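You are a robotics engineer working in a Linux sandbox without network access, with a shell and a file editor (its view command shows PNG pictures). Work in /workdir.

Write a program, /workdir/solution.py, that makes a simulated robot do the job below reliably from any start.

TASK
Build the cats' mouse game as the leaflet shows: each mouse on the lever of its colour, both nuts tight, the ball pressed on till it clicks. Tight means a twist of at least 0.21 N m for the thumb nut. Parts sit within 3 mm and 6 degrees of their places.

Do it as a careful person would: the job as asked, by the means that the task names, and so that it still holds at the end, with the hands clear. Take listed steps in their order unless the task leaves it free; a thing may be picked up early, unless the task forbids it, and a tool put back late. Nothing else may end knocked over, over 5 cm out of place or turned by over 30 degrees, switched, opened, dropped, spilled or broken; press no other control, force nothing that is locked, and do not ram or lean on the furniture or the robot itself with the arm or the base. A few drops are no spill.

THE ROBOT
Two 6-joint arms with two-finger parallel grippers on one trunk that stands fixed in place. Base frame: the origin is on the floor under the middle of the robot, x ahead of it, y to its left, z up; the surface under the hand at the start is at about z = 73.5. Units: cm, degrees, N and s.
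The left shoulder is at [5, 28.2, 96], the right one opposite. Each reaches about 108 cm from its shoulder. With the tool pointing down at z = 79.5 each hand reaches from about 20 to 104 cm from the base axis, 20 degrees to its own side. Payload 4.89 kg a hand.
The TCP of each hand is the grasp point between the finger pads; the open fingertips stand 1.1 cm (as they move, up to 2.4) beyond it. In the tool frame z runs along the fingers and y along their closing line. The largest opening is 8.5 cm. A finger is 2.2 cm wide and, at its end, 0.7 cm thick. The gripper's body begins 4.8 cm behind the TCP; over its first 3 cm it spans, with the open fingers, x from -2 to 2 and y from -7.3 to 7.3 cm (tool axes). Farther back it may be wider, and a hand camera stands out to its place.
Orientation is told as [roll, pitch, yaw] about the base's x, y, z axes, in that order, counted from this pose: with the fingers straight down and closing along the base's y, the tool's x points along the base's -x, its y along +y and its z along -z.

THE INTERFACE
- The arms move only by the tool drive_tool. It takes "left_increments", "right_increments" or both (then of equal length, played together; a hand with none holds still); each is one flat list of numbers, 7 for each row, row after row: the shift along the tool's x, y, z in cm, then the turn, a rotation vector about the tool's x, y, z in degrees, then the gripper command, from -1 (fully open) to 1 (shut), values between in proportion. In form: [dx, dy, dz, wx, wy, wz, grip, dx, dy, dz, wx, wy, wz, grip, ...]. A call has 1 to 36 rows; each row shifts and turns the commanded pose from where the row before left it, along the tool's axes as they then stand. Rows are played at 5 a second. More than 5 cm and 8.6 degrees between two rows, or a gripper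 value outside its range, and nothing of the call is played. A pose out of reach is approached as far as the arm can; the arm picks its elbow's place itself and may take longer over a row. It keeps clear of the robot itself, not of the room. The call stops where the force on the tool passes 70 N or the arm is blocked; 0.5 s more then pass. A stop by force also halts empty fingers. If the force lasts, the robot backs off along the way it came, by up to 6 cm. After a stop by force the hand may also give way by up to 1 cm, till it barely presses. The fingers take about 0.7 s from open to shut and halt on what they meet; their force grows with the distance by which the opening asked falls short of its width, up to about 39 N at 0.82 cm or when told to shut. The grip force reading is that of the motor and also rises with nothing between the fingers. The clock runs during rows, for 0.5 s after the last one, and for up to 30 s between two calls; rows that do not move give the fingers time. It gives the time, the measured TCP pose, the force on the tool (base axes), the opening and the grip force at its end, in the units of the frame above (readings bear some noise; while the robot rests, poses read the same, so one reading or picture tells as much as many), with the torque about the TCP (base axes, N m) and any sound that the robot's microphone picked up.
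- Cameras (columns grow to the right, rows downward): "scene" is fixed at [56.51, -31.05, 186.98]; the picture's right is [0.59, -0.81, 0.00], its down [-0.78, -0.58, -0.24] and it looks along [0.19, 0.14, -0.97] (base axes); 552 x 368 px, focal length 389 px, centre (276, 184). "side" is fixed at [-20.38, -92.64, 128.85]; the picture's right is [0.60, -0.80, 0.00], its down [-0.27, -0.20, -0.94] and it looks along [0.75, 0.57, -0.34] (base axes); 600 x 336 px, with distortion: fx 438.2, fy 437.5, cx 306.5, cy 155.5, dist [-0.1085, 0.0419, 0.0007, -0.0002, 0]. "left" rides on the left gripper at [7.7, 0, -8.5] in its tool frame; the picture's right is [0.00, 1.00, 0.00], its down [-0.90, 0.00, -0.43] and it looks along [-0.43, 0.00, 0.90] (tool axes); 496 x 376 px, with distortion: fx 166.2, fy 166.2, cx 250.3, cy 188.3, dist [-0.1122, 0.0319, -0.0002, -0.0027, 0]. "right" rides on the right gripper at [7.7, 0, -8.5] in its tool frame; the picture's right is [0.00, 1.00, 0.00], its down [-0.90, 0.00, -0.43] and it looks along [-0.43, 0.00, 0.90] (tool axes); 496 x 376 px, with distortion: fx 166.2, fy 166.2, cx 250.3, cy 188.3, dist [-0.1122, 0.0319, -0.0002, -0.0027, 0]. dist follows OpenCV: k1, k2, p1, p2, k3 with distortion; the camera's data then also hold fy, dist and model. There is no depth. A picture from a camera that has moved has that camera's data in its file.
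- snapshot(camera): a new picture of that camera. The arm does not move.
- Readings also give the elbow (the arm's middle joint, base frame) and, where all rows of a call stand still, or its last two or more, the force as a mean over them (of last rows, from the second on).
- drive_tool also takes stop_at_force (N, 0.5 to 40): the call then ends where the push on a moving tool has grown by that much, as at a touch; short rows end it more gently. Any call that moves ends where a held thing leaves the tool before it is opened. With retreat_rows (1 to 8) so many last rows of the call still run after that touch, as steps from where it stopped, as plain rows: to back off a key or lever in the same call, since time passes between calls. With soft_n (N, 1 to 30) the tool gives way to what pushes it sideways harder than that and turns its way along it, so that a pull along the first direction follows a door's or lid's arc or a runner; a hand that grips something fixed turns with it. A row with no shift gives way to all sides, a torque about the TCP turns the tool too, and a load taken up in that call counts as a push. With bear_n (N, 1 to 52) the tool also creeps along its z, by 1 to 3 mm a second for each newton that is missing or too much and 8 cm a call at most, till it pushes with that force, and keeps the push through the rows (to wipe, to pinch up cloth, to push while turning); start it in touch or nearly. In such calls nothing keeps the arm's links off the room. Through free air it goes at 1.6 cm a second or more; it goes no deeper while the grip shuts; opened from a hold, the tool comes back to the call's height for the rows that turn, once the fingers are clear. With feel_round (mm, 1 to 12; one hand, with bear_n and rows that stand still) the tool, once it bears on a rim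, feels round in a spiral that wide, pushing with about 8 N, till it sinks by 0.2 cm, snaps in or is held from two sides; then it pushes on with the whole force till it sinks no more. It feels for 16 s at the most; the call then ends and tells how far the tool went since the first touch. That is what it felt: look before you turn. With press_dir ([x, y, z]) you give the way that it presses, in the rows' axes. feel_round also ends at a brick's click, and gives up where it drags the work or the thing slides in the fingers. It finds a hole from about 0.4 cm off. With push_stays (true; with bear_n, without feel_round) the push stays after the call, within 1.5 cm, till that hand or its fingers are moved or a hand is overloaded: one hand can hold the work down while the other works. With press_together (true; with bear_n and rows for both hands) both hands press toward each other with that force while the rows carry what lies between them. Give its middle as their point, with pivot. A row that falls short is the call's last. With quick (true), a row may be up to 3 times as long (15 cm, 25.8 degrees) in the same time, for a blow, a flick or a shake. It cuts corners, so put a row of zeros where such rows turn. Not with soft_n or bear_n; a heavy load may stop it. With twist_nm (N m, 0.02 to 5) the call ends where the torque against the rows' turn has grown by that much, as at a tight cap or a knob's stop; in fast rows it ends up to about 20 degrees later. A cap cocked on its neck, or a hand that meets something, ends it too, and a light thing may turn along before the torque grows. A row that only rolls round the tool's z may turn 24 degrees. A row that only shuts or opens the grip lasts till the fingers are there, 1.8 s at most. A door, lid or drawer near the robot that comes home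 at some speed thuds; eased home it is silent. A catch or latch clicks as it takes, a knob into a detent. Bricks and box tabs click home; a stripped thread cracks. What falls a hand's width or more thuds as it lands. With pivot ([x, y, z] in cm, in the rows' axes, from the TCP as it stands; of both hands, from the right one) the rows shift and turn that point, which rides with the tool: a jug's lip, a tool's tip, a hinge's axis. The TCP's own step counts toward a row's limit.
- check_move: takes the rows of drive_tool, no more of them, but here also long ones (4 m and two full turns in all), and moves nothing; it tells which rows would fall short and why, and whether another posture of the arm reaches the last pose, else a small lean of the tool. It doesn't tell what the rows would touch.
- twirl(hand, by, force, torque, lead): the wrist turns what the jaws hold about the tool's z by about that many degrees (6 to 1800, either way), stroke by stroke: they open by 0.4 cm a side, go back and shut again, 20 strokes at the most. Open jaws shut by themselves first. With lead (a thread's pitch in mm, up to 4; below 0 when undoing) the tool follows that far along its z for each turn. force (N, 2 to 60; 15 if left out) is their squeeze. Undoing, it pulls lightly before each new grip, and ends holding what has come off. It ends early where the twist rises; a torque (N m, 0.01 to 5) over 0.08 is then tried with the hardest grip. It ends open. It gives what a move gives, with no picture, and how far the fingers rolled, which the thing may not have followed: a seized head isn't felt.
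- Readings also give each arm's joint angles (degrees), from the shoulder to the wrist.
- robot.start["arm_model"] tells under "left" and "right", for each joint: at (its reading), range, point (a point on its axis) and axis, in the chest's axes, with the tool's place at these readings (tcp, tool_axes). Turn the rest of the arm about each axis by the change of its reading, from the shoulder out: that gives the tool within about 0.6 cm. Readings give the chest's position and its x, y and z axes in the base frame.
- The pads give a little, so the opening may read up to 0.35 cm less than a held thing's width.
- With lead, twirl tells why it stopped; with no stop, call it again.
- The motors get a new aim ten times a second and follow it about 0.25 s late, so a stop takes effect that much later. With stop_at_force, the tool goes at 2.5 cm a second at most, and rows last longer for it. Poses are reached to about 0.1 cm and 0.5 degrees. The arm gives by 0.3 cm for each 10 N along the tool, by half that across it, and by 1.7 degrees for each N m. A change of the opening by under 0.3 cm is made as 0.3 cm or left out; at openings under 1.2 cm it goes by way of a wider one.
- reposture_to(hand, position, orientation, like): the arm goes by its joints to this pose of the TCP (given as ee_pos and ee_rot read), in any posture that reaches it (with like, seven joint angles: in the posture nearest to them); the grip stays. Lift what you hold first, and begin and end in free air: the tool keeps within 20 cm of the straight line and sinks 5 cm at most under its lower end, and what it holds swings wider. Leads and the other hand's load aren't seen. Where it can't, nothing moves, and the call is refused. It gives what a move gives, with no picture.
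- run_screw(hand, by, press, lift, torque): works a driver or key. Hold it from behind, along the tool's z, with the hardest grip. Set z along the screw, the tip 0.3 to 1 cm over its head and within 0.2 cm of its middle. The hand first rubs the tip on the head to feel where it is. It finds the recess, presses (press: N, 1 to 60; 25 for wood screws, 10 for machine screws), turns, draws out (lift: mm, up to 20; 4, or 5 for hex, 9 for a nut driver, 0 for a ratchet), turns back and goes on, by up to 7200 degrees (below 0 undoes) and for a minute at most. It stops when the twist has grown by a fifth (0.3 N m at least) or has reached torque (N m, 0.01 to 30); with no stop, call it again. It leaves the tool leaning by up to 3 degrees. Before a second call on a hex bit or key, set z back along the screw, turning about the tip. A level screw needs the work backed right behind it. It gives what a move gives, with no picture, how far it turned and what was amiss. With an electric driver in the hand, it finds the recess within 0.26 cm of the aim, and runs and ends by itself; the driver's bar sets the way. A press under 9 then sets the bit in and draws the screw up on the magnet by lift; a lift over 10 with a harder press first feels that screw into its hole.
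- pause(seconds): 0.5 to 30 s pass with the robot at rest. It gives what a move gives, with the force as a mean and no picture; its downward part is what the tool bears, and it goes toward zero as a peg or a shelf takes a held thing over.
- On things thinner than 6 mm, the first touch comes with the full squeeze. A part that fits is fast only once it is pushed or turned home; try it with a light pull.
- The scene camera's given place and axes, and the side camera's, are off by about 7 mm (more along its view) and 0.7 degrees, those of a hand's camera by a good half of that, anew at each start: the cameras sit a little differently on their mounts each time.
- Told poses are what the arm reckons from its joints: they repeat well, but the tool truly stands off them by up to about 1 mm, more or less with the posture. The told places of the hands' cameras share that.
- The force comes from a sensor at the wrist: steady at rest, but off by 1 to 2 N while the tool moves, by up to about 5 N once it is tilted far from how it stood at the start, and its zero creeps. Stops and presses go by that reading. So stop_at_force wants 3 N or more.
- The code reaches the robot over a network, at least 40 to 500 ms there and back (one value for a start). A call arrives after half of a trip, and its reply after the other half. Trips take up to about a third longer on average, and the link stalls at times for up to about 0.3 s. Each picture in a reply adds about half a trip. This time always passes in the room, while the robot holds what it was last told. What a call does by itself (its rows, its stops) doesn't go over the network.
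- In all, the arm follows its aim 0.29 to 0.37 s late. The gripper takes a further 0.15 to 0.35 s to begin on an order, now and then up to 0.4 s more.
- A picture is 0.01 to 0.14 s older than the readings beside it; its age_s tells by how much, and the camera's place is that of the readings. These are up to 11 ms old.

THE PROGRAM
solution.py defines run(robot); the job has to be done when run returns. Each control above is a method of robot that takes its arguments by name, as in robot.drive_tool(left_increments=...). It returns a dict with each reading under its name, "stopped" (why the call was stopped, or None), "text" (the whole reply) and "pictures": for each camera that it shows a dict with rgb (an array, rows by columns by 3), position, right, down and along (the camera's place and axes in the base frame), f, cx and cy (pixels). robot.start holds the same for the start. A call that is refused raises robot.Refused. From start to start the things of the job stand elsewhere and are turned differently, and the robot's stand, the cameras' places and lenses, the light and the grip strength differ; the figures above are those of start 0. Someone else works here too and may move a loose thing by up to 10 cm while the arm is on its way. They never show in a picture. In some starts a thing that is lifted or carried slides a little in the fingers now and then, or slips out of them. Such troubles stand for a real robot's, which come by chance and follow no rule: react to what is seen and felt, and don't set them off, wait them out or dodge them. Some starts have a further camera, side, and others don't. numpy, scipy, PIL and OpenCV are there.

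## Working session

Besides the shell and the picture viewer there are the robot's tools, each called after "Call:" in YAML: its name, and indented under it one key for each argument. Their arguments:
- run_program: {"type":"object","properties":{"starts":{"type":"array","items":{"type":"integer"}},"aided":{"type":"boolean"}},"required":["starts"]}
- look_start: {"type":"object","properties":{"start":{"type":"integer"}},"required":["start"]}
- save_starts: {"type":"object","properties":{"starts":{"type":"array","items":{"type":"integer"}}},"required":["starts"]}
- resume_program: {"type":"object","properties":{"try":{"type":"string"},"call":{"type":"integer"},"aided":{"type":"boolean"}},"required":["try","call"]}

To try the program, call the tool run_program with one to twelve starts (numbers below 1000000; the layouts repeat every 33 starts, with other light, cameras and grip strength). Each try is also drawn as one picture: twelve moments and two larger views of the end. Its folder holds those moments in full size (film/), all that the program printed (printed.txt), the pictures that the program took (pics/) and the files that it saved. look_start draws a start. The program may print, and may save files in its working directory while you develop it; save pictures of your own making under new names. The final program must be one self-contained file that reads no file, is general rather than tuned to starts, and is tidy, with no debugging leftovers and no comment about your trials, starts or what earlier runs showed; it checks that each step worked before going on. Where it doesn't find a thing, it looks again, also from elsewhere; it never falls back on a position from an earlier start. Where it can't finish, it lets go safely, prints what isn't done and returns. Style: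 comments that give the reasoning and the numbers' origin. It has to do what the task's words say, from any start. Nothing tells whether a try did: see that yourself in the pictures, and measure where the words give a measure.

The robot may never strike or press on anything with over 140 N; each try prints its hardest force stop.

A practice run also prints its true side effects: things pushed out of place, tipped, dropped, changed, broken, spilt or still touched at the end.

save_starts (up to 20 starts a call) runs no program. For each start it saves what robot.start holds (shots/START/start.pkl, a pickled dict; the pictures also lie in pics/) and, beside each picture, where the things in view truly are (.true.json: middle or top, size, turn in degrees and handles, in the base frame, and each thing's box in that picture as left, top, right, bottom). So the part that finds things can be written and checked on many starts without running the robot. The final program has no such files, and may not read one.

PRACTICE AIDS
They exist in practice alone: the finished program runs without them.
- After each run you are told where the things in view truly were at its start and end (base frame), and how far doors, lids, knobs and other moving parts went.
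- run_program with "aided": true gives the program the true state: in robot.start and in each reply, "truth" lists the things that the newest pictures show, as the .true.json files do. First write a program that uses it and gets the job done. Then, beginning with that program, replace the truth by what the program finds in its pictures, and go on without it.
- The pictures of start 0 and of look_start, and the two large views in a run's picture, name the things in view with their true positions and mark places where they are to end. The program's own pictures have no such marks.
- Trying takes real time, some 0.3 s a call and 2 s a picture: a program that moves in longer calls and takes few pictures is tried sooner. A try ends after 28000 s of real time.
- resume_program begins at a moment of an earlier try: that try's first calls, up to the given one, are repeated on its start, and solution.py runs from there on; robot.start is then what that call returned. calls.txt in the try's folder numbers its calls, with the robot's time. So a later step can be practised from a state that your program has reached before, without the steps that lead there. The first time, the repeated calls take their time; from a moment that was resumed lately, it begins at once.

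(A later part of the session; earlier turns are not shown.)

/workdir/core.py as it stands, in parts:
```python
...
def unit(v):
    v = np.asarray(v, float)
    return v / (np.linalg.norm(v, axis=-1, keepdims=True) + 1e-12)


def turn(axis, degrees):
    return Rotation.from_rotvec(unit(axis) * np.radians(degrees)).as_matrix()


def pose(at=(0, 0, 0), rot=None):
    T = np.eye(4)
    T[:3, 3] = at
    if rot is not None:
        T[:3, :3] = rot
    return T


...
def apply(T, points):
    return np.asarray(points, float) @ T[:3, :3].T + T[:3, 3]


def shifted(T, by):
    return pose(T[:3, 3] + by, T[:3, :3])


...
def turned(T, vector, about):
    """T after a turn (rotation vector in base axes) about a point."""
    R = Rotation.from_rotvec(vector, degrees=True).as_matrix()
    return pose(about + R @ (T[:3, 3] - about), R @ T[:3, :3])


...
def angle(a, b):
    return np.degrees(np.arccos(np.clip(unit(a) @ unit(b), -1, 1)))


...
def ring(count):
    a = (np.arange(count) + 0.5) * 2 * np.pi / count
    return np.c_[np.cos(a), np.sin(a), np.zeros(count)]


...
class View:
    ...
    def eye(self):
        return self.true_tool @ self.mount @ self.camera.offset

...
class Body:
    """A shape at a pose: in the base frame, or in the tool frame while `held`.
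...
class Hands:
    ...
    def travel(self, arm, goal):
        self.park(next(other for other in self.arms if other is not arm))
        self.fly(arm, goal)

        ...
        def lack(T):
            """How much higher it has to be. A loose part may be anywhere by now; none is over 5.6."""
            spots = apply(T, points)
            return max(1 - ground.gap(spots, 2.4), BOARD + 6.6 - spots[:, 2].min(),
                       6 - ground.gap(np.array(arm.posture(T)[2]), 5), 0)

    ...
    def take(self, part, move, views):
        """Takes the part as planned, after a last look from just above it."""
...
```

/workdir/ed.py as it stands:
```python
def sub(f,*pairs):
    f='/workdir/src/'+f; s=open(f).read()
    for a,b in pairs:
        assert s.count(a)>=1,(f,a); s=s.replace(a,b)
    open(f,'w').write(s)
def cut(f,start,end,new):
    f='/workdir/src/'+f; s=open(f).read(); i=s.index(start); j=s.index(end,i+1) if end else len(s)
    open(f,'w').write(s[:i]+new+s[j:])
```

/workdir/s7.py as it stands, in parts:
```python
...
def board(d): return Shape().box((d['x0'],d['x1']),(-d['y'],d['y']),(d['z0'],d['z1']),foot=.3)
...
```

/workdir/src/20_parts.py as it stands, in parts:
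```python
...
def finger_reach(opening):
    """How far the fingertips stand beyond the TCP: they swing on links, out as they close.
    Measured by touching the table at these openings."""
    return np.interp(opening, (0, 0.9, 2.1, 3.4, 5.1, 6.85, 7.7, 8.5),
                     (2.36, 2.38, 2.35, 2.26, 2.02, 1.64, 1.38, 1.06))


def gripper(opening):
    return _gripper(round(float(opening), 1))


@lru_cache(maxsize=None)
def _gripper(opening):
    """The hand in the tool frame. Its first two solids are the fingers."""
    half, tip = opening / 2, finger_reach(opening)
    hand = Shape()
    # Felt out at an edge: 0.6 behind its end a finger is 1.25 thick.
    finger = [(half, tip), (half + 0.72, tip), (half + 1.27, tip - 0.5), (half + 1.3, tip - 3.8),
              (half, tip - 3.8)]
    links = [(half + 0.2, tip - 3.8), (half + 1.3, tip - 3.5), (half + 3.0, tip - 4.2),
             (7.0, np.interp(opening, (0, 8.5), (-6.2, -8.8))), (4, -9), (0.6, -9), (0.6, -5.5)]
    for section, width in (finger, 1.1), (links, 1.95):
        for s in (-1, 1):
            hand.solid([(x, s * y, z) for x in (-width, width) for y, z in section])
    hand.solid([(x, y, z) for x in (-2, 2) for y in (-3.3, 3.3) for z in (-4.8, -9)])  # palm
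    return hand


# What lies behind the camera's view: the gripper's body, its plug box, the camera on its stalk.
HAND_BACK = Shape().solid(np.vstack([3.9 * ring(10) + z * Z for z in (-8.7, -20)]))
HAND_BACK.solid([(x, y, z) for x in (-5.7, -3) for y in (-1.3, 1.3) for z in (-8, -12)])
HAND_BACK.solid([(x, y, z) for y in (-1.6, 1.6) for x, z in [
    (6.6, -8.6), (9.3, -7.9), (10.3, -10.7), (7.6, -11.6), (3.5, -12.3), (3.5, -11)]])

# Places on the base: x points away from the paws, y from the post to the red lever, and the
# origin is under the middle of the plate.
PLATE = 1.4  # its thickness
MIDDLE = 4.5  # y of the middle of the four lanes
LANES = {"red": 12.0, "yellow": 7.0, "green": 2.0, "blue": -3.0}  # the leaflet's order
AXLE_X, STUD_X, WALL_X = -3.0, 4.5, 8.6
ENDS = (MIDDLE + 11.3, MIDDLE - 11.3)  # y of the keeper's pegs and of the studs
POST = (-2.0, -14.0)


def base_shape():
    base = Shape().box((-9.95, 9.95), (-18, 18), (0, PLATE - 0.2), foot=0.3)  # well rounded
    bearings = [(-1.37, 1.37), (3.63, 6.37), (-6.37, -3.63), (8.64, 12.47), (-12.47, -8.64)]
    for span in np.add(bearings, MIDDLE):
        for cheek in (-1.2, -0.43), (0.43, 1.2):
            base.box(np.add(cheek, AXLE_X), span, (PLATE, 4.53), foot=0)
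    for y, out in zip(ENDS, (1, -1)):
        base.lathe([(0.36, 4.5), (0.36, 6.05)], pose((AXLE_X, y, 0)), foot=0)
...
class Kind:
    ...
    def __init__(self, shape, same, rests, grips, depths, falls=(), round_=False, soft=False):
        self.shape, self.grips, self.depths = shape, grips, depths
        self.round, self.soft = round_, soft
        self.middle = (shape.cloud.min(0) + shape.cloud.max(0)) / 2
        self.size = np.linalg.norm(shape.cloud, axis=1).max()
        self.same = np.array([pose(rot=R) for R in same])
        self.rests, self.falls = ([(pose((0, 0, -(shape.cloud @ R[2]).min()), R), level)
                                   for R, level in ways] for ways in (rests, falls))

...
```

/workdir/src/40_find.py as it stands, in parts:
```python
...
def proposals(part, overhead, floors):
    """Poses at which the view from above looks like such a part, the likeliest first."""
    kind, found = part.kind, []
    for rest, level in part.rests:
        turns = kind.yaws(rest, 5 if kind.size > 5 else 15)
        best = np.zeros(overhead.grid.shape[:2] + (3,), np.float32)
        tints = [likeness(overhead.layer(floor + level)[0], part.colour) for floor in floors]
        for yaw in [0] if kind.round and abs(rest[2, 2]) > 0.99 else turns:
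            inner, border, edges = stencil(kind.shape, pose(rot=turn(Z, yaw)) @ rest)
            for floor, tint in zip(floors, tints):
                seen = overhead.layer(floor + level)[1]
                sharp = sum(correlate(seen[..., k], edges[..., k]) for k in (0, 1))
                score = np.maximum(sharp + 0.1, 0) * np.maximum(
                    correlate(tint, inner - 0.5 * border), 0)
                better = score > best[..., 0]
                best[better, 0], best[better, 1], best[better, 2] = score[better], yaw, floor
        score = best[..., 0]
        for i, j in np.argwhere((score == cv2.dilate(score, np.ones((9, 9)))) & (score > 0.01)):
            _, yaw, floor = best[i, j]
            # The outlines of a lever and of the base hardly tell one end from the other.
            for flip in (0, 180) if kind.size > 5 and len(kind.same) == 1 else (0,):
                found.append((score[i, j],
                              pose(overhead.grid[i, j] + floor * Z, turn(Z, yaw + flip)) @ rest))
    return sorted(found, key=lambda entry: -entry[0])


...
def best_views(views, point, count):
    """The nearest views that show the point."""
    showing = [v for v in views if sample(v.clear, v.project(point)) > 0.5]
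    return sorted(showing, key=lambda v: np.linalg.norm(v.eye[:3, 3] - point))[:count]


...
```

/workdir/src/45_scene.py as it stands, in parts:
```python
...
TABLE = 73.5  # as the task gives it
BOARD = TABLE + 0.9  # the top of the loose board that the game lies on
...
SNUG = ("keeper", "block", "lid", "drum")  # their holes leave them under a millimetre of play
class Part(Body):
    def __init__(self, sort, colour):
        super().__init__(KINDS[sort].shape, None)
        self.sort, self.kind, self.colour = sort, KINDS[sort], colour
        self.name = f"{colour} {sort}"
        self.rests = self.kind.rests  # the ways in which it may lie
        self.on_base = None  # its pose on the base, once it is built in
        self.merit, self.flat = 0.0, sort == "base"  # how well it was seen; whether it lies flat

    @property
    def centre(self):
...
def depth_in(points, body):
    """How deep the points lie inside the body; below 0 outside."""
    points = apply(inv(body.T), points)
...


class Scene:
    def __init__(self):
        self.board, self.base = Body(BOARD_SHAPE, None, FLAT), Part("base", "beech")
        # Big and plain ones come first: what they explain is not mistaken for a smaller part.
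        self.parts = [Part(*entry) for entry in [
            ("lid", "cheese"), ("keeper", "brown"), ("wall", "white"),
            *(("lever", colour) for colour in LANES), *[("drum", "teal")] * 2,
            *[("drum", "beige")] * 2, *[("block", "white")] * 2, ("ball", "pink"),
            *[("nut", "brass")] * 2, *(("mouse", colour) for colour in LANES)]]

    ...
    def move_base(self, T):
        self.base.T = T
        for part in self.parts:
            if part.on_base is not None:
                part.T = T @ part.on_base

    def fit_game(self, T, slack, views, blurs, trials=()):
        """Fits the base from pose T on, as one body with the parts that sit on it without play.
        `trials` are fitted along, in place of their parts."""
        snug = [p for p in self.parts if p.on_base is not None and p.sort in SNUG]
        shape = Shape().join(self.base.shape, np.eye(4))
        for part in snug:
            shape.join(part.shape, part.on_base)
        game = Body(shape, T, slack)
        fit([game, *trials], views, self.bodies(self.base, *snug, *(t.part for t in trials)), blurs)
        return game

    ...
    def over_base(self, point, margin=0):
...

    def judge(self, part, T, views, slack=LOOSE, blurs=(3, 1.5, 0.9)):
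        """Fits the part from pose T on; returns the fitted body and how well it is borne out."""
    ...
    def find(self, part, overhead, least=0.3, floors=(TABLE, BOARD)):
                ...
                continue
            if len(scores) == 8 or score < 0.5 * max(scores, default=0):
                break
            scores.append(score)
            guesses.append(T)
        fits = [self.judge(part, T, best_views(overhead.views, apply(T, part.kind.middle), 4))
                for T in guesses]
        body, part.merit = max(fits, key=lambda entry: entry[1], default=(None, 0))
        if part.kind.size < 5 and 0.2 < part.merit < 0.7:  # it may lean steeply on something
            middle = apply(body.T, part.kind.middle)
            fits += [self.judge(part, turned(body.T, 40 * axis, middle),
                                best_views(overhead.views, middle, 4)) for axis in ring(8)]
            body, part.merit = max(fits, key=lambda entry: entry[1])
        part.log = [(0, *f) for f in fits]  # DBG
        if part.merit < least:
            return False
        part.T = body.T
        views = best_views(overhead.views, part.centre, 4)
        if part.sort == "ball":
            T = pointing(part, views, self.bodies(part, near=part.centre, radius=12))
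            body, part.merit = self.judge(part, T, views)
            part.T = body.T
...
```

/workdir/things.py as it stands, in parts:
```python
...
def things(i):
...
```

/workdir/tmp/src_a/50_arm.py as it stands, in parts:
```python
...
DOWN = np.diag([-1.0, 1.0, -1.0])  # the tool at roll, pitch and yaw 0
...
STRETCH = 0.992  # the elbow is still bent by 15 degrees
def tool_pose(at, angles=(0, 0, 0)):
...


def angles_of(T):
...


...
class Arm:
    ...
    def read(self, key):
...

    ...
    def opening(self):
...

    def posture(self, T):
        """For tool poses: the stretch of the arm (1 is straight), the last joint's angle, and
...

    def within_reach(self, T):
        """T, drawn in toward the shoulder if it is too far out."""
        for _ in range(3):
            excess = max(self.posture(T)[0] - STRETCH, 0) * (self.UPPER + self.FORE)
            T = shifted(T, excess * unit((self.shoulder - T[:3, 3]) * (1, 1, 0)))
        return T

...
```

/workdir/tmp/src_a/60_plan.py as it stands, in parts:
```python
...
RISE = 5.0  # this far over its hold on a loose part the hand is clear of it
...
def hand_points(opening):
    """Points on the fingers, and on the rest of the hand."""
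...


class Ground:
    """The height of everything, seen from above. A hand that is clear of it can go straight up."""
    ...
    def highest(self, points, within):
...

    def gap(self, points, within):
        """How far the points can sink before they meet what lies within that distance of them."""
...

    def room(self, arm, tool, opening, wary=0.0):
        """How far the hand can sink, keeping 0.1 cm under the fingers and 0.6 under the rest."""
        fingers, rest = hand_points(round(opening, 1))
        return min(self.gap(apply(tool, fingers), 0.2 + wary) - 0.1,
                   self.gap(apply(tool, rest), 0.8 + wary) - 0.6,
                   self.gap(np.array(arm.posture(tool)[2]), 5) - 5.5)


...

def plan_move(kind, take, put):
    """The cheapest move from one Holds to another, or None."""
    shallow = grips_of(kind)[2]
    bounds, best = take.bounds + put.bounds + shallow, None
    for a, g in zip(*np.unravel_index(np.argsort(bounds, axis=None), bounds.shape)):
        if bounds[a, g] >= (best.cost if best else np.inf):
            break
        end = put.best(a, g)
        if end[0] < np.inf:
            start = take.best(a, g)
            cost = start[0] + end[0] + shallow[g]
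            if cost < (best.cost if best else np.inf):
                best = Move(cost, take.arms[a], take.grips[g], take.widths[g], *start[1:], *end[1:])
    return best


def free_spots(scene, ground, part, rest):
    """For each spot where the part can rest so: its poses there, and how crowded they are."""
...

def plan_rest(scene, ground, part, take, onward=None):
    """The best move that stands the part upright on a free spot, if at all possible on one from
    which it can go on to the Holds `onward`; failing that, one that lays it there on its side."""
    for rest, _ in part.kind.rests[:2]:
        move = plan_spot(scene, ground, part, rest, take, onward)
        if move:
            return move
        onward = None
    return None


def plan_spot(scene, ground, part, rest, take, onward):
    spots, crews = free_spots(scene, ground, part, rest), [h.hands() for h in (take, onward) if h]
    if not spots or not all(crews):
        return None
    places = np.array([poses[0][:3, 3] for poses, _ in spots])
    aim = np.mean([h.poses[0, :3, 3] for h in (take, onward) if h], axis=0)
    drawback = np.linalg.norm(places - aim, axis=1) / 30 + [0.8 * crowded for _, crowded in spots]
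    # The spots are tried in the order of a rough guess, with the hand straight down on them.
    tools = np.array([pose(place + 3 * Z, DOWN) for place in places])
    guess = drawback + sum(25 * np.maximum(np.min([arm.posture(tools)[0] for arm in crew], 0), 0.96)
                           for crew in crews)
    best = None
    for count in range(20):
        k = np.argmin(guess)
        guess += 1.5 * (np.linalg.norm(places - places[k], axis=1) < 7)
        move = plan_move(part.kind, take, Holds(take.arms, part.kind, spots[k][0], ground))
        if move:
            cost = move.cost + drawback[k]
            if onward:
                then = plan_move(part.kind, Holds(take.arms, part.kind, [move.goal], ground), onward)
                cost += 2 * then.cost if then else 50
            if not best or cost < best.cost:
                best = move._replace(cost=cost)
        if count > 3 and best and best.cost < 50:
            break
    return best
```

```bash
cd /workdir && cat src/80_build.py src/99_debug.py
```

```text
# ----------------------------------------------------------------------------------------------
# Building.
# ----------------------------------------------------------------------------------------------

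HOVER = 0.7  # how far over its peg or slot a part is lined up
FIRM = 10  # N; more than feeling round bears with, so that never starts on a part that is sinking
# How far a part may be off where it was taken, and how far it may slide and swing between the pads.
GRIPPED, SLID = (0.06, 0.02, 0.06, 0.3, 0.6, 0.3), (0.5, 0.03, 0.5, 0.5, 8, 0.5)
PITCH = 1.25  # mm, as usual on a stud of 8 mm
TIGHT = 0.3  # N m: the task's 0.21, and room for the error of the wrist's reading


class Builder(Hands):
    def near_place(self):
        """Where the base has to be for a hand to come straight down on the studs and the wall."""
        T = pose((*self.scene.base.T[:2, 3], BOARD))
        far = np.array([pose((x, y, 10), DOWN)
                        for x, y in ((WALL_X, MIDDLE), (STUD_X, ENDS[0]), (STUD_X, ENDS[1]))])
        while np.min([arm.posture(T @ far)[0] for arm in self.arms], 0).max() > 0.977:
            T = shifted(T, -0.25 * X)
        return T

    def look_at_base(self):
        base, views = self.scene.base, []
        for _ in range(2):
            point = apply(base.T, (0, 2, 3))
            views.append(self.look_at(self.nearest(point), point, views, 24, base))
        if not self.scene.find_base_near(views):
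            self.scene.find_again(self.survey())
            raise Setback("the base was not where it had been")
        return views

    def fetch_base(self):
        """Clears the way and draws the base nearer, by one of its bearings."""
        scene, base, goal = self.scene, self.scene.base, self.near_place()
        way = base.T[0, 3] - goal[0, 3]
        if way < 1 and abs(heading(base.T)) < 10:
            return
        lane = Body(Shape().box((-12, 10 + way), (-19.5, 19.5), (-1, 3)), goal)
        built = [part for part in scene.parts if part.on_base is not None]
        for part in scene.bodies(base, *built)[::-1]:
            if depth_in(apply(part.T, part.shape.cloud), lane).max() > 0:
                self.put_aside(part, (lane,))
        views = self.look_at_base()
        move = plan_move(base.kind, Holds(self.arms, base.kind, [base.T], Ground(scene, base)),
                         Holds(self.arms, base.kind, [goal], Ground(scene, base, *built)))
        if not move:
            raise Setback("the base is out of reach")
        self.take(base, move, views)
        stopped = move.arm.go(goal @ move.grip, step=0.8, stop_at_force=25)
        log("   drag", stopped, move.arm.read("ft_force"))  # DBG
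        self.release(move.arm, move.release)
        self.look_at_base()
        if base.T[0, 3] - goal[0, 3] > 1.5:
            raise Setback("the base did not come along")

    def see_with_game(self, views, *trials):
        """Fits the game and the trials to the same pictures, so that the arm's errors drop out."""
        scene = self.scene
        game = scene.fit_game(scene.base.T, (0.3, 0.3, 0.08, 0.2, 0.2, 1), views, (4, 2, 1, 0.6), trials)
        if game.support < 0.45:
            raise Setback("the base is not where it was")
        scene.move_base(game.T)
        return game

    def in_hand(self, view):
        """Where the held part is in the fingers: as it was taken, unless it has slid."""
        part, others = self.held, self.scene.bodies(self.held, near=view.tool[:3, 3], radius=10)
        # The squeezed ball looks farther off than it is. Hanging straight, it can only slide along z.
        scale = (0.02, 1, 1, 1, 1, 1) if part.kind.soft else 1
        taken, slid = (Body(part.shape, part.T, np.multiply(slack, scale), True, part)
                       for slack in (GRIPPED, SLID))
        fit([taken], [view], others, (2, 1))
        fit([slid], [view], others, (8, 5, 3, 2, 1))
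        if max(taken.support, slid.support) < 0.35:
            raise Setback(f"the {part.name} is not seen in the fingers")
        if slid.support > taken.support + 0.08:
            log("   SLID", (slid.T - part.T)[:3, 3], rotvec(slid.T[:3, :3] @ part.T[:3, :3].T), round(taken.support, 2), round(slid.support, 2))  # DBG
            part.T = slid.T
        return Body(part.shape, part.T, taken.slack, True, part)

    def line_up(self, arm, step, spin):
        """Brings the part just over its seat, first seen from a little higher. Returns the tool
        pose at which it will be home."""
        scene, part, views = self.scene, self.held, []
        seat = scene.base.T @ pose(step.at) @ spin
        first = arm.within_reach(shifted(seat @ inv(part.T), (step.entry + HOVER + 1.5) * Z))
        if step.sort in ("nut", "ball"):  # these must hit best, so the peg is seen from two sides
            aside = -70 if angles_of(first)[2] > -35 else 70
            self.travel(arm, arm.within_reach(turned(first, aside * Z, seat[:3, 3])))
            views.append(arm.look())
        self.travel(arm, first)
        # A mouse's peg is on a lever, and that has some play.
        levers = [p for p in scene.parts if step.sort == "mouse" and p.name == f"{step.colour} lever"]
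        for _ in range(5):
            view, before = arm.look(), part.T
            held = self.in_hand(view)
            views = [*views, view] if part.T is before else [view]
            pegs = [Body(p.shape, p.T, (0.2, 0.2, 0.1, 0.5, 0.5, 1.5), part=p) for p in levers]
            base = self.see_with_game(views, held, *pegs)
            seat = base.T @ pose(step.at) @ spin
            for peg in pegs:
                seat[:2, 3] = apply(peg.T, (6.2, 0, 2))[:2]
            home, up = seat @ inv(held.T), (step.entry + HOVER) * base.T[:3, 2]
            log("   line up", (home[:3, 3] + up - view.true_tool[:3, 3]), rotvec(home[:3, :3] @ view.true_tool[:3, :3].T), "held", (held.T - part.T)[:3, 3], rotvec(held.T[:3, :3] @ part.T[:3, :3].T), "base", round(base.T[2, 3] - BOARD, 2), rotvec(base.T[:3, :3]), "sup", np.array([b.support for b in (base, held, *pegs)]))  # DBG
            if apart(held.T, inv(self.move.grip))[0] > 0.3 or apart(held.T, inv(self.move.grip))[1] > 3:
                if (Ground(scene).room(arm, home, self.move.release) < -0.1 or arm.posture(home)[0] > STRETCH
                        or step.sort == "nut" and angle(home[:3, 2], -Z) > 3):
                    raise Setback(f"the {part.name} has slid too far in the fingers")
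            ends = apply(held.T, part.shape.cloud)
            miss = np.abs(apply(shifted(home, up), ends) - apply(view.true_tool, ends)).max((0)) / (1, 1, 3)
            arm.go(shifted(home, up) @ inv(view.true_tool) @ arm.aim, step=1)
            self.check_hold(arm)
            if miss.max() < 0.25:
                break
        part.T = held.T
        return shifted(arm.aim, -up)

    def lower(self, arm, home):
        """Lowers the part till it touches. Where that is too soon, a firmer push gets it over a
        chamfer or past a rub; if it stays, it bears on a rim, and the hand feels round."""
        down = unit(home[:3, 3] - arm.aim[:3, 3])

        def left():
            return (home[:3, 3] - arm.tool[:3, 3]) @ down

        for _ in range(3):
            for force, pace in (TOUCH, 0.4), (FIRM, 0.2):
                arm.go(shifted(arm.aim, (left() + 0.4) * down), step=pace, stop_at_force=force)
                self.check_hold(arm)
                log("   lower", force, arm.tool[:3, 3] - home[:3, 3], "F", arm.read("ft_force"), "M", arm.read("moment"), bool(arm.reply["stopped"]), *extra(arm.reply)[1:])  # DBG
                if left() < 0.35:
                    return
            arm.play([arm.aim] * 2, bear_n=8, feel_round=3, press_dir=list(down @ arm.aim[:3, :3]))
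            self.check_hold(arm)
            log("   feel", arm.tool[:3, 3] - home[:3, 3], "F", arm.read("ft_force"), [x[:90] for x in extra(arm.reply)])  # DBG
            if left() < 0.35:
                return
        raise Setback(f"the {self.held.name} does not go in")

    def start_thread(self, arm, home):
        """Sets the nut on its stud and turns it with a light push. The thread takes it from up to
        0.15 off; then it stands 0.6 over its seat, else 1.1, and a spot beside is tried."""
        for offset in (0 * X, *0.17 * ring(6)):
            arm.go(shifted(home, offset + 1.6 * Z), shifted(home, offset + 1.5 * Z))
            arm.go(shifted(home, offset + 0.3 * Z), step=0.2, stop_at_force=TOUCH)
            touch = arm.tool[2, 3] - home[2, 3]  # DBG
            arm.go(turned(arm.aim, -150 * Z, arm.aim[:3, 3]), bear_n=5)
            self.check_hold(arm)
            log("   thread", offset, round(touch, 2), arm.tool[:3, 3] - home[:3, 3])  # DBG
            if arm.tool[2, 3] - home[2, 3] < 0.85:
                return
            arm.go(shifted(arm.aim, 0.6 * Z))
        raise Setback("a nut does not take its thread")

    def tighten(self, arm, home):
        """Twirls the nut down, some six turns, till the twist is reached with it on the lid."""
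        nut, grip = self.held, self.held.T
        self.release(arm, self.width + 0.8, 0)
        for _ in range(5):
            arm.go(pose(arm.aim[:3, 3], home[:3, :3]))
            seen = Body(nut.shape, pose(nut.T[:3, 3]), (0.2, 0.2, 0.3, 2, 2, 2), part=nut)
            base = self.see_with_game([arm.look()], seen)
            log("   nut", (inv(base.T) @ seen.T)[:3, 3], round(seen.support, 2), (seen.T - arm.tool @ grip)[:3, 3])  # DBG
            if seen.support < 0.55:
                break
            arm.go(shifted(arm.aim, (seen.T - arm.tool)[:3, 3] * (1, 1, 0)))
            arm.note(self.robot.twirl(hand=arm.name, by=1800, lead=PITCH, torque=TIGHT), arm.aim)
            log("   twirl", arm.tool[:3, 3] - home[:3, 3], angles_of(arm.tool), extra(arm.reply))  # DBG
            nut.T, stopped = arm.tool @ grip, arm.reply["stopped"] or ""
            arm.grip(self.width + 0.8)
            if "torque" in stopped:
                if arm.tool[2, 3] - home[2, 3] < 0.35:
                    arm.go(pose(arm.aim[:3, 3], home[:3, :3]))
                    return
                # Tight too soon, so it sits askew: back off and let the thread take anew.
                arm.go(pose(arm.aim[:3, 3], turn(Z, -150) @ home[:3, :3]))
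                arm.note(self.robot.twirl(hand=arm.name, by=-300, lead=-PITCH), arm.aim)
                arm.grip(self.width + 0.8)
        arm.go(shifted(arm.aim, RISE * Z), step=1.5)
        raise Setback("a nut did not get tight")

    def slip_on(self, arm, home):
        """Lowers the ball over its pin. The grip is too light to feel by, but where the pin misses,
        the ball tips or slides up in the fingers, and the camera sees that."""
        ball, before, arm.clicked = self.held, self.held.T, False
        arm.go(shifted(home, 0.2 * unit((arm.aim - home)[:3, 3])), step=0.15)
        self.in_hand(arm.look())
        slid, tipped = apart(before, ball.T)
        log("   slip on", slid, tipped, arm.tool[:3, 3] - home[:3, 3], arm.read("ft_force"))  # DBG
        if slid > 0.45 or tipped > 7:
            arm.go(shifted(arm.aim, 2 * Z), step=0.5)
            raise Setback("the ball missed its pin")

    def press_on(self, arm, seat):
        """Presses on the ball's top with the shut fingertips, ever harder till it clicks."""
        arm.grip(0)
        top = pose(seat[:3, 3] + (2 + finger_reach(0)) * Z, turn(Z, angles_of(arm.aim)[2]) @ DOWN)
        arm.go(shifted(top, 1.6 * Z), step=1.5)
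        touched = arm.go(shifted(top, -0.9 * Z), step=0.25, stop_at_force=TOUCH)
        for force in (10, 18, 26, 34, 42, 50, 52) if touched else ():  # push fits take 5 to 45 N
            arm.play([arm.aim] * 5, bear_n=force)
            log("   press", force, arm.tool[:3, 3] - top[:3, 3], arm.read("ft_force"), arm.reply.get("heard"))  # DBG
            if arm.clicked or arm.tool[2, 3] < top[2, 3] - 1:
                break
        arm.go(shifted(top, 3 * Z), step=1)
        arm.grip(OPEN)
        if not arm.clicked:
            raise Setback("the ball did not click")

    def prepare(self, part, step):
        """Returns the move that takes the part to its seat. Where none does so from where it is,
        as it leans, lies or is too far off, it is first stood on a better spot."""
        scene = self.scene
        for _ in range(4):
            views, take = self.holds_on(part)
            ground = Ground(scene, part)
            put = Holds(self.arms, part.kind, [scene.base.T @ pose(step.at)], ground,
                        step.entry + HOVER, 3 if step.sort == "nut" else 56)
            move = plan_move(part.kind, take, put) if part.flat and part.lean < 5 else None
            log("plan", part.name, part.centre, f"merit {part.merit:.2f} lean {part.lean:.0f} flat {part.flat}", move and round(move.cost, 1))  # DBG
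            if move:
                return move, views
            move = plan_rest(scene, ground, part, take, put)
            if not move:
                raise Setback(f"there is no way to bring the {part.name} to its place")
            self.shift(part, move, views)
        raise Setback(f"the {part.name} does not come to stand upright")

    def build_in(self, step):
        scene = self.scene
        self.fetch_base()
        loose = [p for p in scene.parts if p.name == f"{step.colour} {step.sort}" and p.on_base is None]
        part = min(loose, key=lambda p: 999 if p.T is None else
                   np.linalg.norm(p.centre - apply(scene.base.T, step.at)) + 2 * p.lean)
        move, views = self.prepare(part, step)
        self.take(part, move, views)
        arm, spin = move.arm, inv(scene.base.T @ pose(step.at)) @ move.goal
        if step.sort == "nut":  # from this turn of the hand, the strokes keep its camera off the post
            spin = pose(rot=turn(Z, -angles_of(move.goal @ move.grip)[2])) @ spin
        mark("hover", self, step=step, arm=arm.name, spin=spin)  # DBG
        self.seat(arm, part, step, spin)

    def seat(self, arm, part, step, spin):
        home, place = self.line_up(arm, step, spin), pose(step.at) @ spin
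        if step.sort == "nut":
            self.start_thread(arm, home)
            self.tighten(arm, home)
            arm.go(arm.within_reach(shifted(arm.aim, RISE * Z)), step=1.5)
        elif step.sort == "ball":
            self.slip_on(arm, home)
            self.release(arm, self.move.release)
            self.press_on(arm, self.scene.base.T @ place)
        else:
            self.lower(arm, home)
            # The light base goes along with the part where the hand has pushed it aside.
            aside = (arm.tool - home)[:3, 3] * (1, 1, 0)
            self.scene.move_base(shifted(self.scene.base.T, 0.7 * aside))
            self.release(arm, self.move.release, max(RISE, step.entry + HOVER))
        self.check_seat(arm, part, place)

    def check_seat(self, arm, part, place):
        """Sees whether the part has stayed in its place; in doubt, also from two other sides."""
        scene, views = self.scene, [arm.look()]
        for allowed in 0.3, 0.42:
            body = Body(part.shape, scene.base.T @ place, (0.2, 0.2, 0.1, 1, 1, 1), part=part)
            base = self.see_with_game(views, body)
            seen, cloud = inv(base.T) @ body.T, part.shape.cloud
            off = np.linalg.norm(apply(seen, cloud) - apply(place, cloud), axis=1).max()
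            log("   seated", (seen - place)[:3, 3], rotvec(seen[:3, :3] @ place[:3, :3].T), f"off {off:.2f} sup {body.support:.2f} {base.support:.2f} base", base.T[:3, 3], rotvec(base.T[:3, :3]))  # DBG
            if body.support > 0.5 and off < allowed:
                part.on_base = place if part.sort in SNUG else seen
                scene.move_base(base.T)
                return
            while len(views) < 3:
                views.append(self.look_at(arm, part.centre, views, but=part))
        raise Setback(f"the {part.name} does not sit in its place")

    def persist(self, action, *arguments):
        """Does the action; after a setback the hand is emptied and the base is seen anew."""
        for arm in self.arms:
            arm.shunned = []
        for self.attempt in range(6):
            try:
                if self.held:
                    self.put_back()
                self.move = None
                if self.attempt and self.scene.base.T is not None:
                    self.look_at_base()
                return action(*arguments)
            except (Setback, self.robot.Refused) as setback:
                print(f"Setback: {setback}.")
                log("SETBACK", setback)  # DBG
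                if self.move:
                    self.move.arm.shunned += [T @ self.move.grip for T in (self.move.start, self.move.goal)]
        raise Setback("there were too many setbacks")


    def finish(self):
        """Puts down what is still held, and takes both hands away from the game."""
        for action in (self.put_back,) * bool(self.held) + tuple(
                partial(self.park, arm) for arm in self.arms):
            with suppress(Setback, self.robot.Refused):
                action()


def run(robot):
    builder, to_do = Builder(robot), list(STEPS)
    try:
        builder.persist(builder.first_look)
        mark("surveyed", builder)  # DBG
        builder.persist(builder.fetch_base)
        while to_do:
            mark("step", builder, step=to_do[0])  # DBG
            builder.persist(builder.build_in, to_do[0])
            to_do.pop(0)
        print("The game is built.")
    except Setback as setback:
        print(f"Stopped, as {setback}. Not built in:",
              ", ".join(f"{step.colour} {step.sort}" for step in to_do))
    builder.finish()


import pickle, time, os, traceback
np.set_printoptions(precision=2, suppress=True, linewidth=250)
CALLS = [0]
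LOG = []
def log(*a):
    with open("log.txt", "a") as f: print(f"[{CALLS[0]}]", *a, file=f)
def state_of(b):
    S = b.scene
    return dict(parts=[(p.T, p.held, p.on_base, p.flat, p.merit) for p in (S.base, *S.parts)], board=S.board.T,
                arms=[(a.aim, a.asked, a.camera.error, a.camera.woods) for a in b.arms], width=b.width, calls=CALLS[0], places=[np.median(a.camera.places, 0) if a.camera.places else None for a in b.arms],
                move=b.move and tuple(b.move._replace(arm=b.arms.index(b.move.arm))))
def restore(b, st):
    S = b.scene
    for p, v in zip((S.base, *S.parts), st["parts"]):
        p.T, p.held, p.on_base, p.flat, p.merit = v
        if p.held: b.held = p
    S.board.T, b.width, CALLS[0] = st["board"], st["width"], st["calls"]
    if st.get("move"): m = Move(*st["move"]); b.move = m._replace(arm=b.arms[m.arm])
    for a, v in zip(b.arms, st["arms"]):
        a.aim, a.asked, a.camera.error, a.camera.woods = v
        a.camera.places = [st["places"][b.arms.index(a)]] * 20 if "places" in st else []
        a.camera.woods = [w for w in a.camera.woods if not np.isnan(w).any()]
MARKS = {}
def mark(name, b, **more):
    st = state_of(b); st.update({k: tuple(v) if isinstance(v, tuple) else v for k, v in more.items()}); st["name"] = name
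    MARKS[CALLS[0]] = st
    if name != "hover": log("=====", name, more.get("step", ("", ""))[:2], f"t={max(a.reply['time'] for a in b.arms):.0f}")
    pickle.dump((MARKS, LOG), open("marks.pkl", "wb"))
class Spy:
    def __init__(self, robot):
        self.robot, self.start, self.b, self.Refused = robot, robot.start, None, robot.Refused
    def __getattr__(self, name):
        def call(**k):
            r = getattr(self.robot, name)(**k)
            CALLS[0] += 1
            e = {x: y for x, y in r.items() if x not in ("pictures", "text", "truth")}
            if name == "snapshot":
                e["picture"] = {x: y for x, y in r["pictures"][k["camera"]].items() if x != "rgb"}
                e["state"] = state_of(self.b) if self.b else None
                e["opening"] = [a.opening for a in self.b.arms if a.name == k["camera"]][0]
                e["tool"] = [a.tool for a in self.b.arms if a.name == k["camera"]][0]
                e["truth"] = r.get("truth")
                os.makedirs("views", exist_ok=True)
                cv2.imwrite(f"views/{CALLS[0]}.png", np.asarray(r["pictures"][k["camera"]]["rgb"])[:, :, ::-1])
                if e["state"]: e["state"]["arms"] = [(*v[:3], np.median(v[3], 0) if v[3] else None) for v in e["state"]["arms"]]
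            elif r["stopped"] or name != "drive_tool": e["text"] = r["text"]
            for x in r:
                if 'leant' in x or 'blocked' in str(r.get('stopped')) and x == 'stopped': log('!!!!', x, r['stopped'])
            LOG.append((CALLS[0], name, {x: y for x, y in k.items()}, e))
            return r
        return call
_init = Hands.__init__
def _spied(self, robot):
    spy = Spy(robot); _init(self, spy); spy.b = self
Hands.__init__ = _spied
_run = run
def guarded(f):
    def run(robot):
        try: f(robot)
        except SystemExit: pass
        except Exception: print(traceback.format_exc()[-700:])
        pickle.dump((MARKS, LOG), open("marks.pkl", "wb"))
    return run
run = guarded(_run)
def resumed(robot, run, call):
    """Builder in the state of the last mark or snapshot up to this call."""
    M, L = pickle.load(open(f"/workdir/runs/{run}/marks.pkl", "rb"))
    start = pickle.load(open("/workdir/shots/0/start.pkl", "rb"))
    class R:
        def __getattr__(self, name): return getattr(robot, name)
    r = R(); r.start = start
    b = Builder(r)
    if call in M: st = M[call]
    else:
        st = [l for l in L if l[0] <= call and l[1] == "snapshot"][-1][3]["state"]
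        st["arms"] = [(*v[:3], [v[3]] * 9) for v in st["arms"]]
    restore(b, st); CALLS[0] = call
    MARKS.update({k: v for k, v in M.items() if k <= call}); LOG.extend(l for l in L if l[0] <= call)
    for a in b.arms:
        a.reply = [l for l in L if l[0] <= call and l[1] != "snapshot"][-1][3]
        if call not in M: a.aim = a.tool
    return b, st
def extra(r):
    return [l for l in r["text"].split("\n") if not l.startswith(("time", "left", "right", "chest", "hardest", "stops so"))]
```

```bash
cd /workdir && cat ed.py rt.py tmp/t6.py lg.py && ls runs | tail -12 && nproc
```

```text
def sub(f,*pairs):
    f='/workdir/src/'+f; s=open(f).read()
    for a,b in pairs:
        assert s.count(a)>=1,(f,a); s=s.replace(a,b)
    open(f,'w').write(s)
def cut(f,start,end,new):
    f='/workdir/src/'+f; s=open(f).read(); i=s.index(start); j=s.index(end,i+1) if end else len(s)
    open(f,'w').write(s[:i]+new+s[j:])
# offline: routes for the carries of a run
import sys,time
from lg import *
import pickle
class R:
    start=pickle.load(open('/workdir/shots/0/start.pkl','rb')); Refused=KeyError
def builder(st):
    b=Builder(R()); restore(b,st); return b
if __name__=='__main__':
  M,L=loadlog(sys.argv[1])
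  im=np.full((2,900,1500,3),255,np.uint8); 
  for c,st in sorted(M.items()):
    if st['name']!='hover': continue
    b=builder(st); step=Step(*st['step']); arm=b.move.arm
    goal=arm.within_reach(shifted(b.scene.base.T@pose(step.at)@st['spin']@inv(b.held.T),(step.entry+HOVER+1.5)*Z))
    t=time.time(); path=b.route(arm,goal); t=time.time()-t
    P=np.array([T[:3,3] for T in path])
    print(step.sort,arm.name[0],'%.2fs'%t,arm.aim[:3,3].round(),goal[:3,3].round(),'| x',P[:,0].round().astype(int),'h',(P[:,2]-BOARD).round().astype(int))
import sys; sys.path.insert(0,'/workdir')
from rt import *
M,L=loadlog('028_start5'); D={l[0]:l for l in L}
b=builder({**D[374][3]['state'],'arms':[(*v[:3],[v[3]]*9) for v in D[374][3]['state']['arms']]}); S=b.scene
part=[p for p in S.parts if p.name=='green mouse'][0]
print(apply(inv(S.base.T),apply(part.T,[(0,0,0),(0,0,4.5)])),part.flat,part.merit)
g=Ground(S,part)
for grips,name in ([((0,0,h),R[1],2.7) for h in (1.5,) for R in SPINS[:12]],'1.5'),([((0,0,h),R[1],2.7) for h in (.7,) for R in SPINS[:12]],'.7'),([((0,0,h),R[1],2.7) for h in (2.3,) for R in SPINS[:12]],'2.3'),([((0,0,h),R[1],2.4) for h in (2.9,) for R in SPINS[:12]],'2.9'):
    k=Kind(part.shape,[LEVEL],[(LEVEL,2.2)],grips,(0,0.3,0.6,1.0),round_=True)
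    H=Holds(b.arms,k,[part.T],g)
    best=[]
    for a,arm in enumerate(b.arms):
        for gi in np.flatnonzero(np.isfinite(H.bounds[a])):
            best.append([g.room(arm,H.tools[0,gi],2.7+sp,w) for sp,w in((.6,0),(.4,-.15),(0,-.15))])
    print(name,np.max(best,0))
import pickle,sys
from core import *
np.set_printoptions(precision=2,suppress=True,linewidth=220)
def loadlog(run): return pickle.load(open(f'/workdir/runs/{run}/marks.pkl','rb'))
def view_of(run,entry,cams=None):
    n,_,k,e=entry; p=dict(e['picture']); p['rgb']=cv2.imread(f'/workdir/runs/{run}/views/{n}.png')[:,:,::-1].copy()
    a=e['state']['arms'][0 if k['camera']=='left' else 1]
    if cams is not None and k['camera'] in cams: c=cams[k['camera']]
    else:
        c=Camera(); c.error=a[2].copy(); c.woods=[a[3]]*9 if a[3] is not None else []
        if cams is not None: cams[k['camera']]=c
    pl=e['state'].get('places',[None,None])[0 if k['camera']=='left' else 1]
    c.places=[pl if pl is not None else (7.532,0.017,-8.17) if run.endswith('start14') and k['camera']=='right' else (7.68,0.01,-8.425)]
    v=View(p,c,e['opening']); v.n=n; v.hand=k['camera']; v.state=e['state']; v.truth=e.get('truth'); return v
def getviews(run,ns):
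    M,L=loadlog(run); D={l[0]:l for l in L}; cams={}
    return [view_of(run,D[n],cams) for n in ns]
def scene_of(st):
    S=Scene()
    for p,v in zip((S.base,*S.parts),st['parts']): p.T,p.held,p.on_base,p.flat,p.merit=v
    S.board.T=st['board']; return S
if __name__=='__main__':
    M,L=loadlog(sys.argv[1]); a,b=int(sys.argv[2]),int(sys.argv[3])
    for n,name,k,e in L:
        if a<=n<=b:
            if name=='snapshot': print(n,'snap',k['camera']); continue
            h=k.get('hand') or ('left' if 'left_increments' in k else 'right'); rows=np.reshape(k.get(h+'_increments',[0]*7),(-1,7))
            print(n,name[:5],h[0],len(rows),rows[:,:6].sum(0),{x:y for x,y in k.items() if 'incr' not in x},f"t{e['time']:.1f}",np.array(e[h+'_ee_pos']),np.array(e[h+'_ee_rot']),'w',e[h+'_width'],'F',np.array(e[h+'_ft_force']),(e['stopped'] or '')[:int(sys.argv[4]) if len(sys.argv)>4 else 0],e.get('sound',''))
022_start14
023_start14
024_start14
025_start0
025_start14
026_start0
027_start0
028_start0
028_start14
028_start5
028_start7
029_start14
2
```

```bash
cd /workdir && rm -rf tmp/src_b && cp -r src tmp/src_b && cat > tmp/e1.py <<'EOF'
import sys; sys.path.insert(0,'/workdir')
from ed import *
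cut('60_plan.py','@lru_cache(maxsize=None)\ndef grips_of','def plan_move','''@lru_cache(maxsize=None)
def grips_of(kind):
    """Tool poses in the part's frame, with the widths there and a cost for a hold that is
    shallow, far from the middle or from underneath."""
    tools, widths, costs = [], [], []
    for point, closing, width in kind.grips:
        for side, tilt, depth in product((closing, -closing), range(-180, 180, 5), kind.depths):
            along = turn(side, tilt) @ (X if closing[2] else -Z)
            R = np.array([np.cross(side, along), side, along]).T
            tools.append(pose(point - (finger_reach(width) - depth) * along, R))
            widths.append(width)
            costs.append(0.8 * (max(kind.depths) - depth) / np.ptp(kind.depths) + (along[2] > 0.51)
                         + 0.4 * np.linalg.norm(np.subtract(point, kind.grips[0][0])))
    return np.array(tools), np.array(widths), np.array(costs)


def depth_in_hand(points, tool, opening):
    return max(depth_in(points, Body(shape, tool)).max() for shape in (gripper(opening), HAND_BACK))


@lru_cache(maxsize=None)
def fits(kind, g):
    """Whether in grip g nothing but the pads touches the part."""
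    tools, widths, _ = grips_of(kind)
    return depth_in_hand(kind.shape.cloud, tools[g], widths[g] + 0.2) < 0.1


class Holds:
    """The ways in which the hands can hold a part at one of some poses, and rise from there.

    Fingers close level, or nearly so, with room to spare. If need be, `daring` also allows holds
    that close on a slope or come very near other things.
    """

    def __init__(self, arms, kind, poses, ground, rise=RISE, steepest=56, daring=False):
        self.arms, self.kind, self.ground, self.checked = arms, kind, ground, {}
        self.grips, self.widths, _ = grips_of(kind)
        # How much wider than the part the hand opens, its added margin, and what that costs.
        self.openings = [(1.6, 0.4, 0), (1.2, 0, 0.4), (0.6, 0, 1)] + [(0.4, -0.15, 2)] * daring
        self.poses = np.reshape(np.array(poses)[:, None] @ kind.same, (-1, 4, 4))
        self.tools = self.poses[:, None] @ self.grips
        tilt = np.degrees(np.arccos(np.clip(-self.tools[..., 2, 2], -1, 1)))
        yaw = np.degrees(np.arctan2(-self.tools[..., 0, 1], self.tools[..., 1, 1]))
        usable = ((tilt <= steepest) & (abs(yaw) < 170)
                  & (abs(self.tools[..., 2, 1]) < (0.75 if daring else 0.26)))
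        tools = self.tools[usable]
        raised = tools + pose(rise * Z) - np.eye(4)
        self.costs = np.full((len(arms), *usable.shape), np.inf)
        for costs, arm in zip(self.costs, arms):
            stretch, roll, _ = arm.posture(tools)
            stretch = np.maximum(stretch, arm.posture(raised)[0])
            cost = (tilt[usable] / 40 + (roll / 150) ** 2 + 25 * np.maximum(stretch - 0.965, 0)
                    + 6 * abs(tools[:, 2, 1]))
            for T in arm.shunned:
                cost += 1.5 * np.exp(-np.sum(((tools - T)[:, :3] / (0.5, 0.5, 0.5, 3)) ** 2, (1, 2)))
            costs[usable] = np.where((stretch < STRETCH) & (abs(roll) < 160), cost, np.inf)
        self.bounds = self.costs.min(1)

    def hands(self):
        """The arms that have any hold here."""
        return [arm for a, arm in enumerate(self.arms)
                if any(self.best(a, g)[0] < np.inf for g in np.argsort(self.bounds[a]))]

    def best(self, a, g):
        """For arm a and grip g: the cost, the part's pose and the opening to come or go with."""
        if (a, g) not in self.checked:
            best, arm, width = (np.inf, None, None), self.arms[a], self.widths[g]
            for k in np.argsort(self.costs[a, :, g]):
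                cost, tool = self.costs[a, k, g], self.tools[k, g]
                if cost >= best[0] or not fits(self.kind, g):
                    break
                if self.ground.room(arm, tool, width, self.openings[-1][1]) < 0:
                    continue
                for spare, wary, penalty in self.openings:
                    if (cost + penalty < best[0]
                            and self.ground.room(arm, tool, width + spare, wary) >= 0):
                        best = cost + penalty, self.poses[k], width + spare
            self.checked[a, g] = best
        return self.checked[a, g]

    def choices(self, a):
        """Those of arm a's holds that differ clearly: grip, cost, the part's pose, opening."""
        shallow, found = grips_of(self.kind)[2], {}
        for g in np.argsort(self.bounds[a] + shallow):
            rough = tuple(np.round(self.grips[g][:3] / (0.3, 0.3, 0.3, 3)).ravel())
            cost, *rest = (np.inf,) if rough in found else self.best(a, g)
            if cost < np.inf:
                found[rough] = g, cost + shallow[g], *rest
        return list(found.values())


# wide and release are the openings at start and goal; `then` is a move of the other hand, which
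# takes the part over at the goal.
Move = namedtuple("Move", "cost arm grip width start wide goal release then", defaults=[None])


''')
cut('60_plan.py','def plan_rest','def plan_spot','''def plan_rest(scene, ground, part, take, onward=None):
    """The best move that stands the part upright on a free spot, if at all possible on one from
    which it can go on to the Holds `onward`; failing that, one that lays it there another way."""
    upright, *others = (rest for rest, _ in part.rests)
    move = plan_spot(scene, ground, part, upright, take, onward)
    if not move and onward and part.kind.long:
        move = plan_handover(scene, ground, part, take)
    for rest in others:
        move = move or plan_spot(scene, ground, part, rest, take, None)
    return move


''')
s=open('/workdir/src/60_plan.py').read()
s+='''

def plan_handover(scene, ground, part, take):
    """A move that turns a long part over, or up, by passing it from one hand to the other."""
    kind, grips, pairs = part.kind, take.grips, []
    spots = free_spots(scene, ground, part, kind.rests[0][0])
    for a, (giver, taker) in enumerate((take.arms, take.arms[::-1]) if spots else ()):
        poses, _ = min(spots, key=lambda spot: spot[1] + abs(spot[0][0, 1, 3]) / 30 + 25 * max(
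            taker.posture(pose(spot[0][0, :3, 3], DOWN))[0], 0.93))
        puts = Holds([taker], kind, poses, ground).choices(0)
        for (g, cost, *start), (h, more, *end), S in product(take.choices(a), puts, kind.same):
            A, B = grips[g], S @ grips[h]
            spread = angle(A[:3, 2], B[:3, 2])
            if 80 < spread < 130 and np.linalg.norm(apply(A, 2 * Z) - apply(B, 2 * Z)) > 4.5:
                first = Move(cost + more + abs(spread - 90) / 20, giver, A, take.widths[g], *start,
                             None, take.widths[g] + 1.6)
                pairs.append((first, Move(0, taker, grips[h], take.widths[h], S,
                                          take.widths[h] + 2.4, *end)))
    for first, second in sorted(pairs, key=lambda pair: pair[0].cost)[:400]:
        points = apply(second.start @ second.grip, np.vstack(hand_points(round(second.wide, 1))))
        if depth_in_hand(points, first.grip, first.release) < -1:
            for T in meetings(scene, ground, kind, first, second):
                return first._replace(goal=T, then=second._replace(start=T @ second.start))
    return None


def meetings(scene, ground, kind, first, second):
    """Poses of a part in the air at which both hands can hold it, in a V; the lowest first."""
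    A, B = first.grip, second.start @ second.grip
    up, left = -unit(A[:3, 2] + B[:3, 2]), first.arm.side * unit(B[:3, 2] - A[:3, 2])
    found = []
    for y, pitch, yaw in product(range(-24, 25, 8), (0, -25), (0, -25, 25)):
        R = turn(Z, yaw) @ turn(Y, pitch) @ np.array([np.cross(left, up), left, up])
        T = pose((scene.board.T[0, 3] - 11, y, 0) - R @ (A + B)[:3, 3] / 2, R)
        hands = (first.arm, T @ A, first.release), (second.arm, T @ B, second.wide)
        lift = Z * max(ground.lack(apply(T, kind.shape.cloud)),
                       *(4 - ground.room(*hand, wary=1.6) for hand in hands))
        tools = [(arm, shifted(tool, lift - back * tool[:3, 2]))
                 for arm, tool, _ in hands for back in (0, 2 * RISE)]
        if all(arm.reaches(tool) and abs(angles_of(tool)[1]) < 70 for arm, tool in tools):
            found.append((lift[2] + 8 * scene.over_base(T[:3, 3], 2) + (abs(yaw) - pitch) / 20,
                          shifted(T, lift)))
    return [T for _, T in sorted(found, key=lambda entry: entry[0])]


def plan_nudge(scene, arms, part):
    """How the shut fingertips, pressed on a part, can slide it to where it has more room:
    the arm, the tool's pose at the touch and the shift; or None."""
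    ground, full, points = Ground(scene, part), Ground(scene), apply(part.T, part.shape.cloud)

    def hemmed(shift, within):
        return np.clip(ground.highest(points + shift, within) - points[:, 2], 0, 2).mean()

    shifts = []
    for way in ring(16):
        for length in np.arange(1, 13) / 2:
            shift = length * way
            if (hemmed(shift, 0.05) > hemmed(0 * X, 0.05) + 0.02
                    or ground.highest(points + shift, -3.0).min() < TABLE - 0.1):
                break
            if length in (1.5, 3, 4.5, 6):
                free = Holds(arms, part.kind, [shifted(part.T, shift)], ground).hands()
                shifts.append((sum(hemmed(shift, r) for r in (1.6, 3, 4.5)) + length / 20
                               + 3 * (not free), shift))
    tools = []
    for lean, yaw in product((0 * X, *20 * ring(8), *40 * ring(8)), (0, 45, -45, 90, -90, 135, -135)):
        tool = turned(tool_pose(part.centre - finger_reach(0) * -Z, (0, 0, yaw)), lean, part.centre)
        tools.append(shifted(tool, -full.gap(apply(tool, hand_points(0)[0]), 0.05) * Z))
    for (_, shift), tool, arm in product(sorted(shifts, key=lambda entry: entry[0]), tools, arms):
        path = [shifted(tool, share * shift - 0.3 * Z) for share in (0, 1, 0.33, 0.67)]
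        if all(arm.reaches(shifted(T, RISE * Z)) and ground.room(arm, T, 0) >= 0 for T in path):
            return arm, tool, shift
    return None
'''
s=s.replace('''    def room(self, arm, tool, opening, wary=0.0):''','''    def lack(self, points):
        """How much higher the points have to be to travel. A loose part may be anywhere by now,
        and none is over 5.6 high."""
        return max(1 - self.gap(points, 2.4), BOARD + 6.6 - points[:, 2].min())

    def room(self, arm, tool, opening, wary=0.0):''')
s=s.replace("part.centre - finger_reach(0) * -Z","part.centre + finger_reach(0) * Z")
open('/workdir/src/60_plan.py','w').write(s)
sub('50_arm.py',('''    def within_reach(self, T):''','''    def reaches(self, T):
        stretch, roll, _ = self.posture(T)
        return stretch < STRETCH and abs(roll) < 160 and abs(angles_of(T)[2]) < 170

    def within_reach(self, T):'''))
sub('20_parts.py',('''        self.same = np.array([pose(rot=R) for R in same])''','''        self.long = self.size > 5
        self.same = np.array([pose(rot=R) for R in same])'''))
sub('40_find.py',('5 if kind.size > 5 else 15','5 if kind.long else 15'),('if kind.size > 5 and len','if kind.long and len'))
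sub('45_scene.py',('''        if part.kind.size < 5 and 0.2 < part.merit < 0.7:  # it may lean steeply on something
            middle = apply(body.T, part.kind.middle)
            fits += [self.judge(part, turned(body.T, 40 * axis, middle),
                                best_views(overhead.views, middle, 4)) for axis in ring(8)]
            body, part.merit = max(fits, key=lambda entry: entry[1])
''','''        if 0.2 < part.merit < 0.7:  # it may lean on something
            views = best_views(overhead.views, apply(body.T, part.kind.middle), 4)
            fits += [self.judge(part, T, views) for T in leaning(part.kind, body.T)]
            body, part.merit = max(fits, key=lambda entry: entry[1])
'''),('''class Scene:''','''def leaning(kind, T):
    """Pose T tipped to all sides, as far as lifts the part's ends by about 2."""
    middle = apply(T, kind.middle)
    spread = (apply(T, kind.shape.cloud) - middle) * (1, 1, 0)
    lengthwise = np.linalg.svd(spread, full_matrices=False)[2][0]
    for way in (turn(Z, a) @ lengthwise for a in range(0, 360, 90 if kind.long else 45)):
        tip = min(np.degrees(np.arctan(2.2 / (spread @ way).max())), 40)
        for lift in (0, 1.5) if kind.long else (0,):
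            yield shifted(turned(T, tip * np.cross(Z, way), middle), lift * Z)


class Scene:'''),
('''        # Big and plain''','''        self.built = []  # the parts that are built in, in their order
        # Big and plain'''),
('''        self.merit, self.flat = 0.0, sort == "base"  # how well it was seen; whether it lies flat
''','''        self.merit, self.flat = 0.0, sort == "base"  # how well it was seen; whether it lies flat
        self.missed = 0  # how often in a row the hands have failed to get it
'''),
('''        for part in self.parts:
            if part.on_base is not None:
                part.T = T @ part.on_base''','''        for part in self.built:
            part.T = T @ part.on_base'''),
('''[p for p in self.parts if p.on_base is not None and p.sort in SNUG]''','''[p for p in self.built if p.sort in SNUG]'''))
EOF
python3 tmp/e1.py && grep -n "on_base" src/*.py
```

```text
src/45_scene.py:24:        self.on_base = None  # its pose on the base, once it is built in
src/45_scene.py:76:            part.T = T @ part.on_base
src/45_scene.py:84:            shape.join(part.shape, part.on_base)
src/45_scene.py:238:            if part.on_base is None and not part.held and self.judge(
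src/70_hands.py:247:                                                 near=part.centre, radius=10) if p.on_base is None]
src/80_build.py:42:        built = [part for part in scene.parts if part.on_base is not None]
src/80_build.py:235:        loose = [p for p in scene.parts if p.name == f"{step.colour} {step.sort}" and p.on_base is None]
src/80_build.py:274:                part.on_base = place if part.sort in SNUG else seen
src/99_debug.py:11:    return dict(parts=[(p.T, p.held, p.on_base, p.flat, p.merit) for p in (S.base, *S.parts)], board=S.board.T,
src/99_debug.py:17:        p.T, p.held, p.on_base, p.flat, p.merit = v
```

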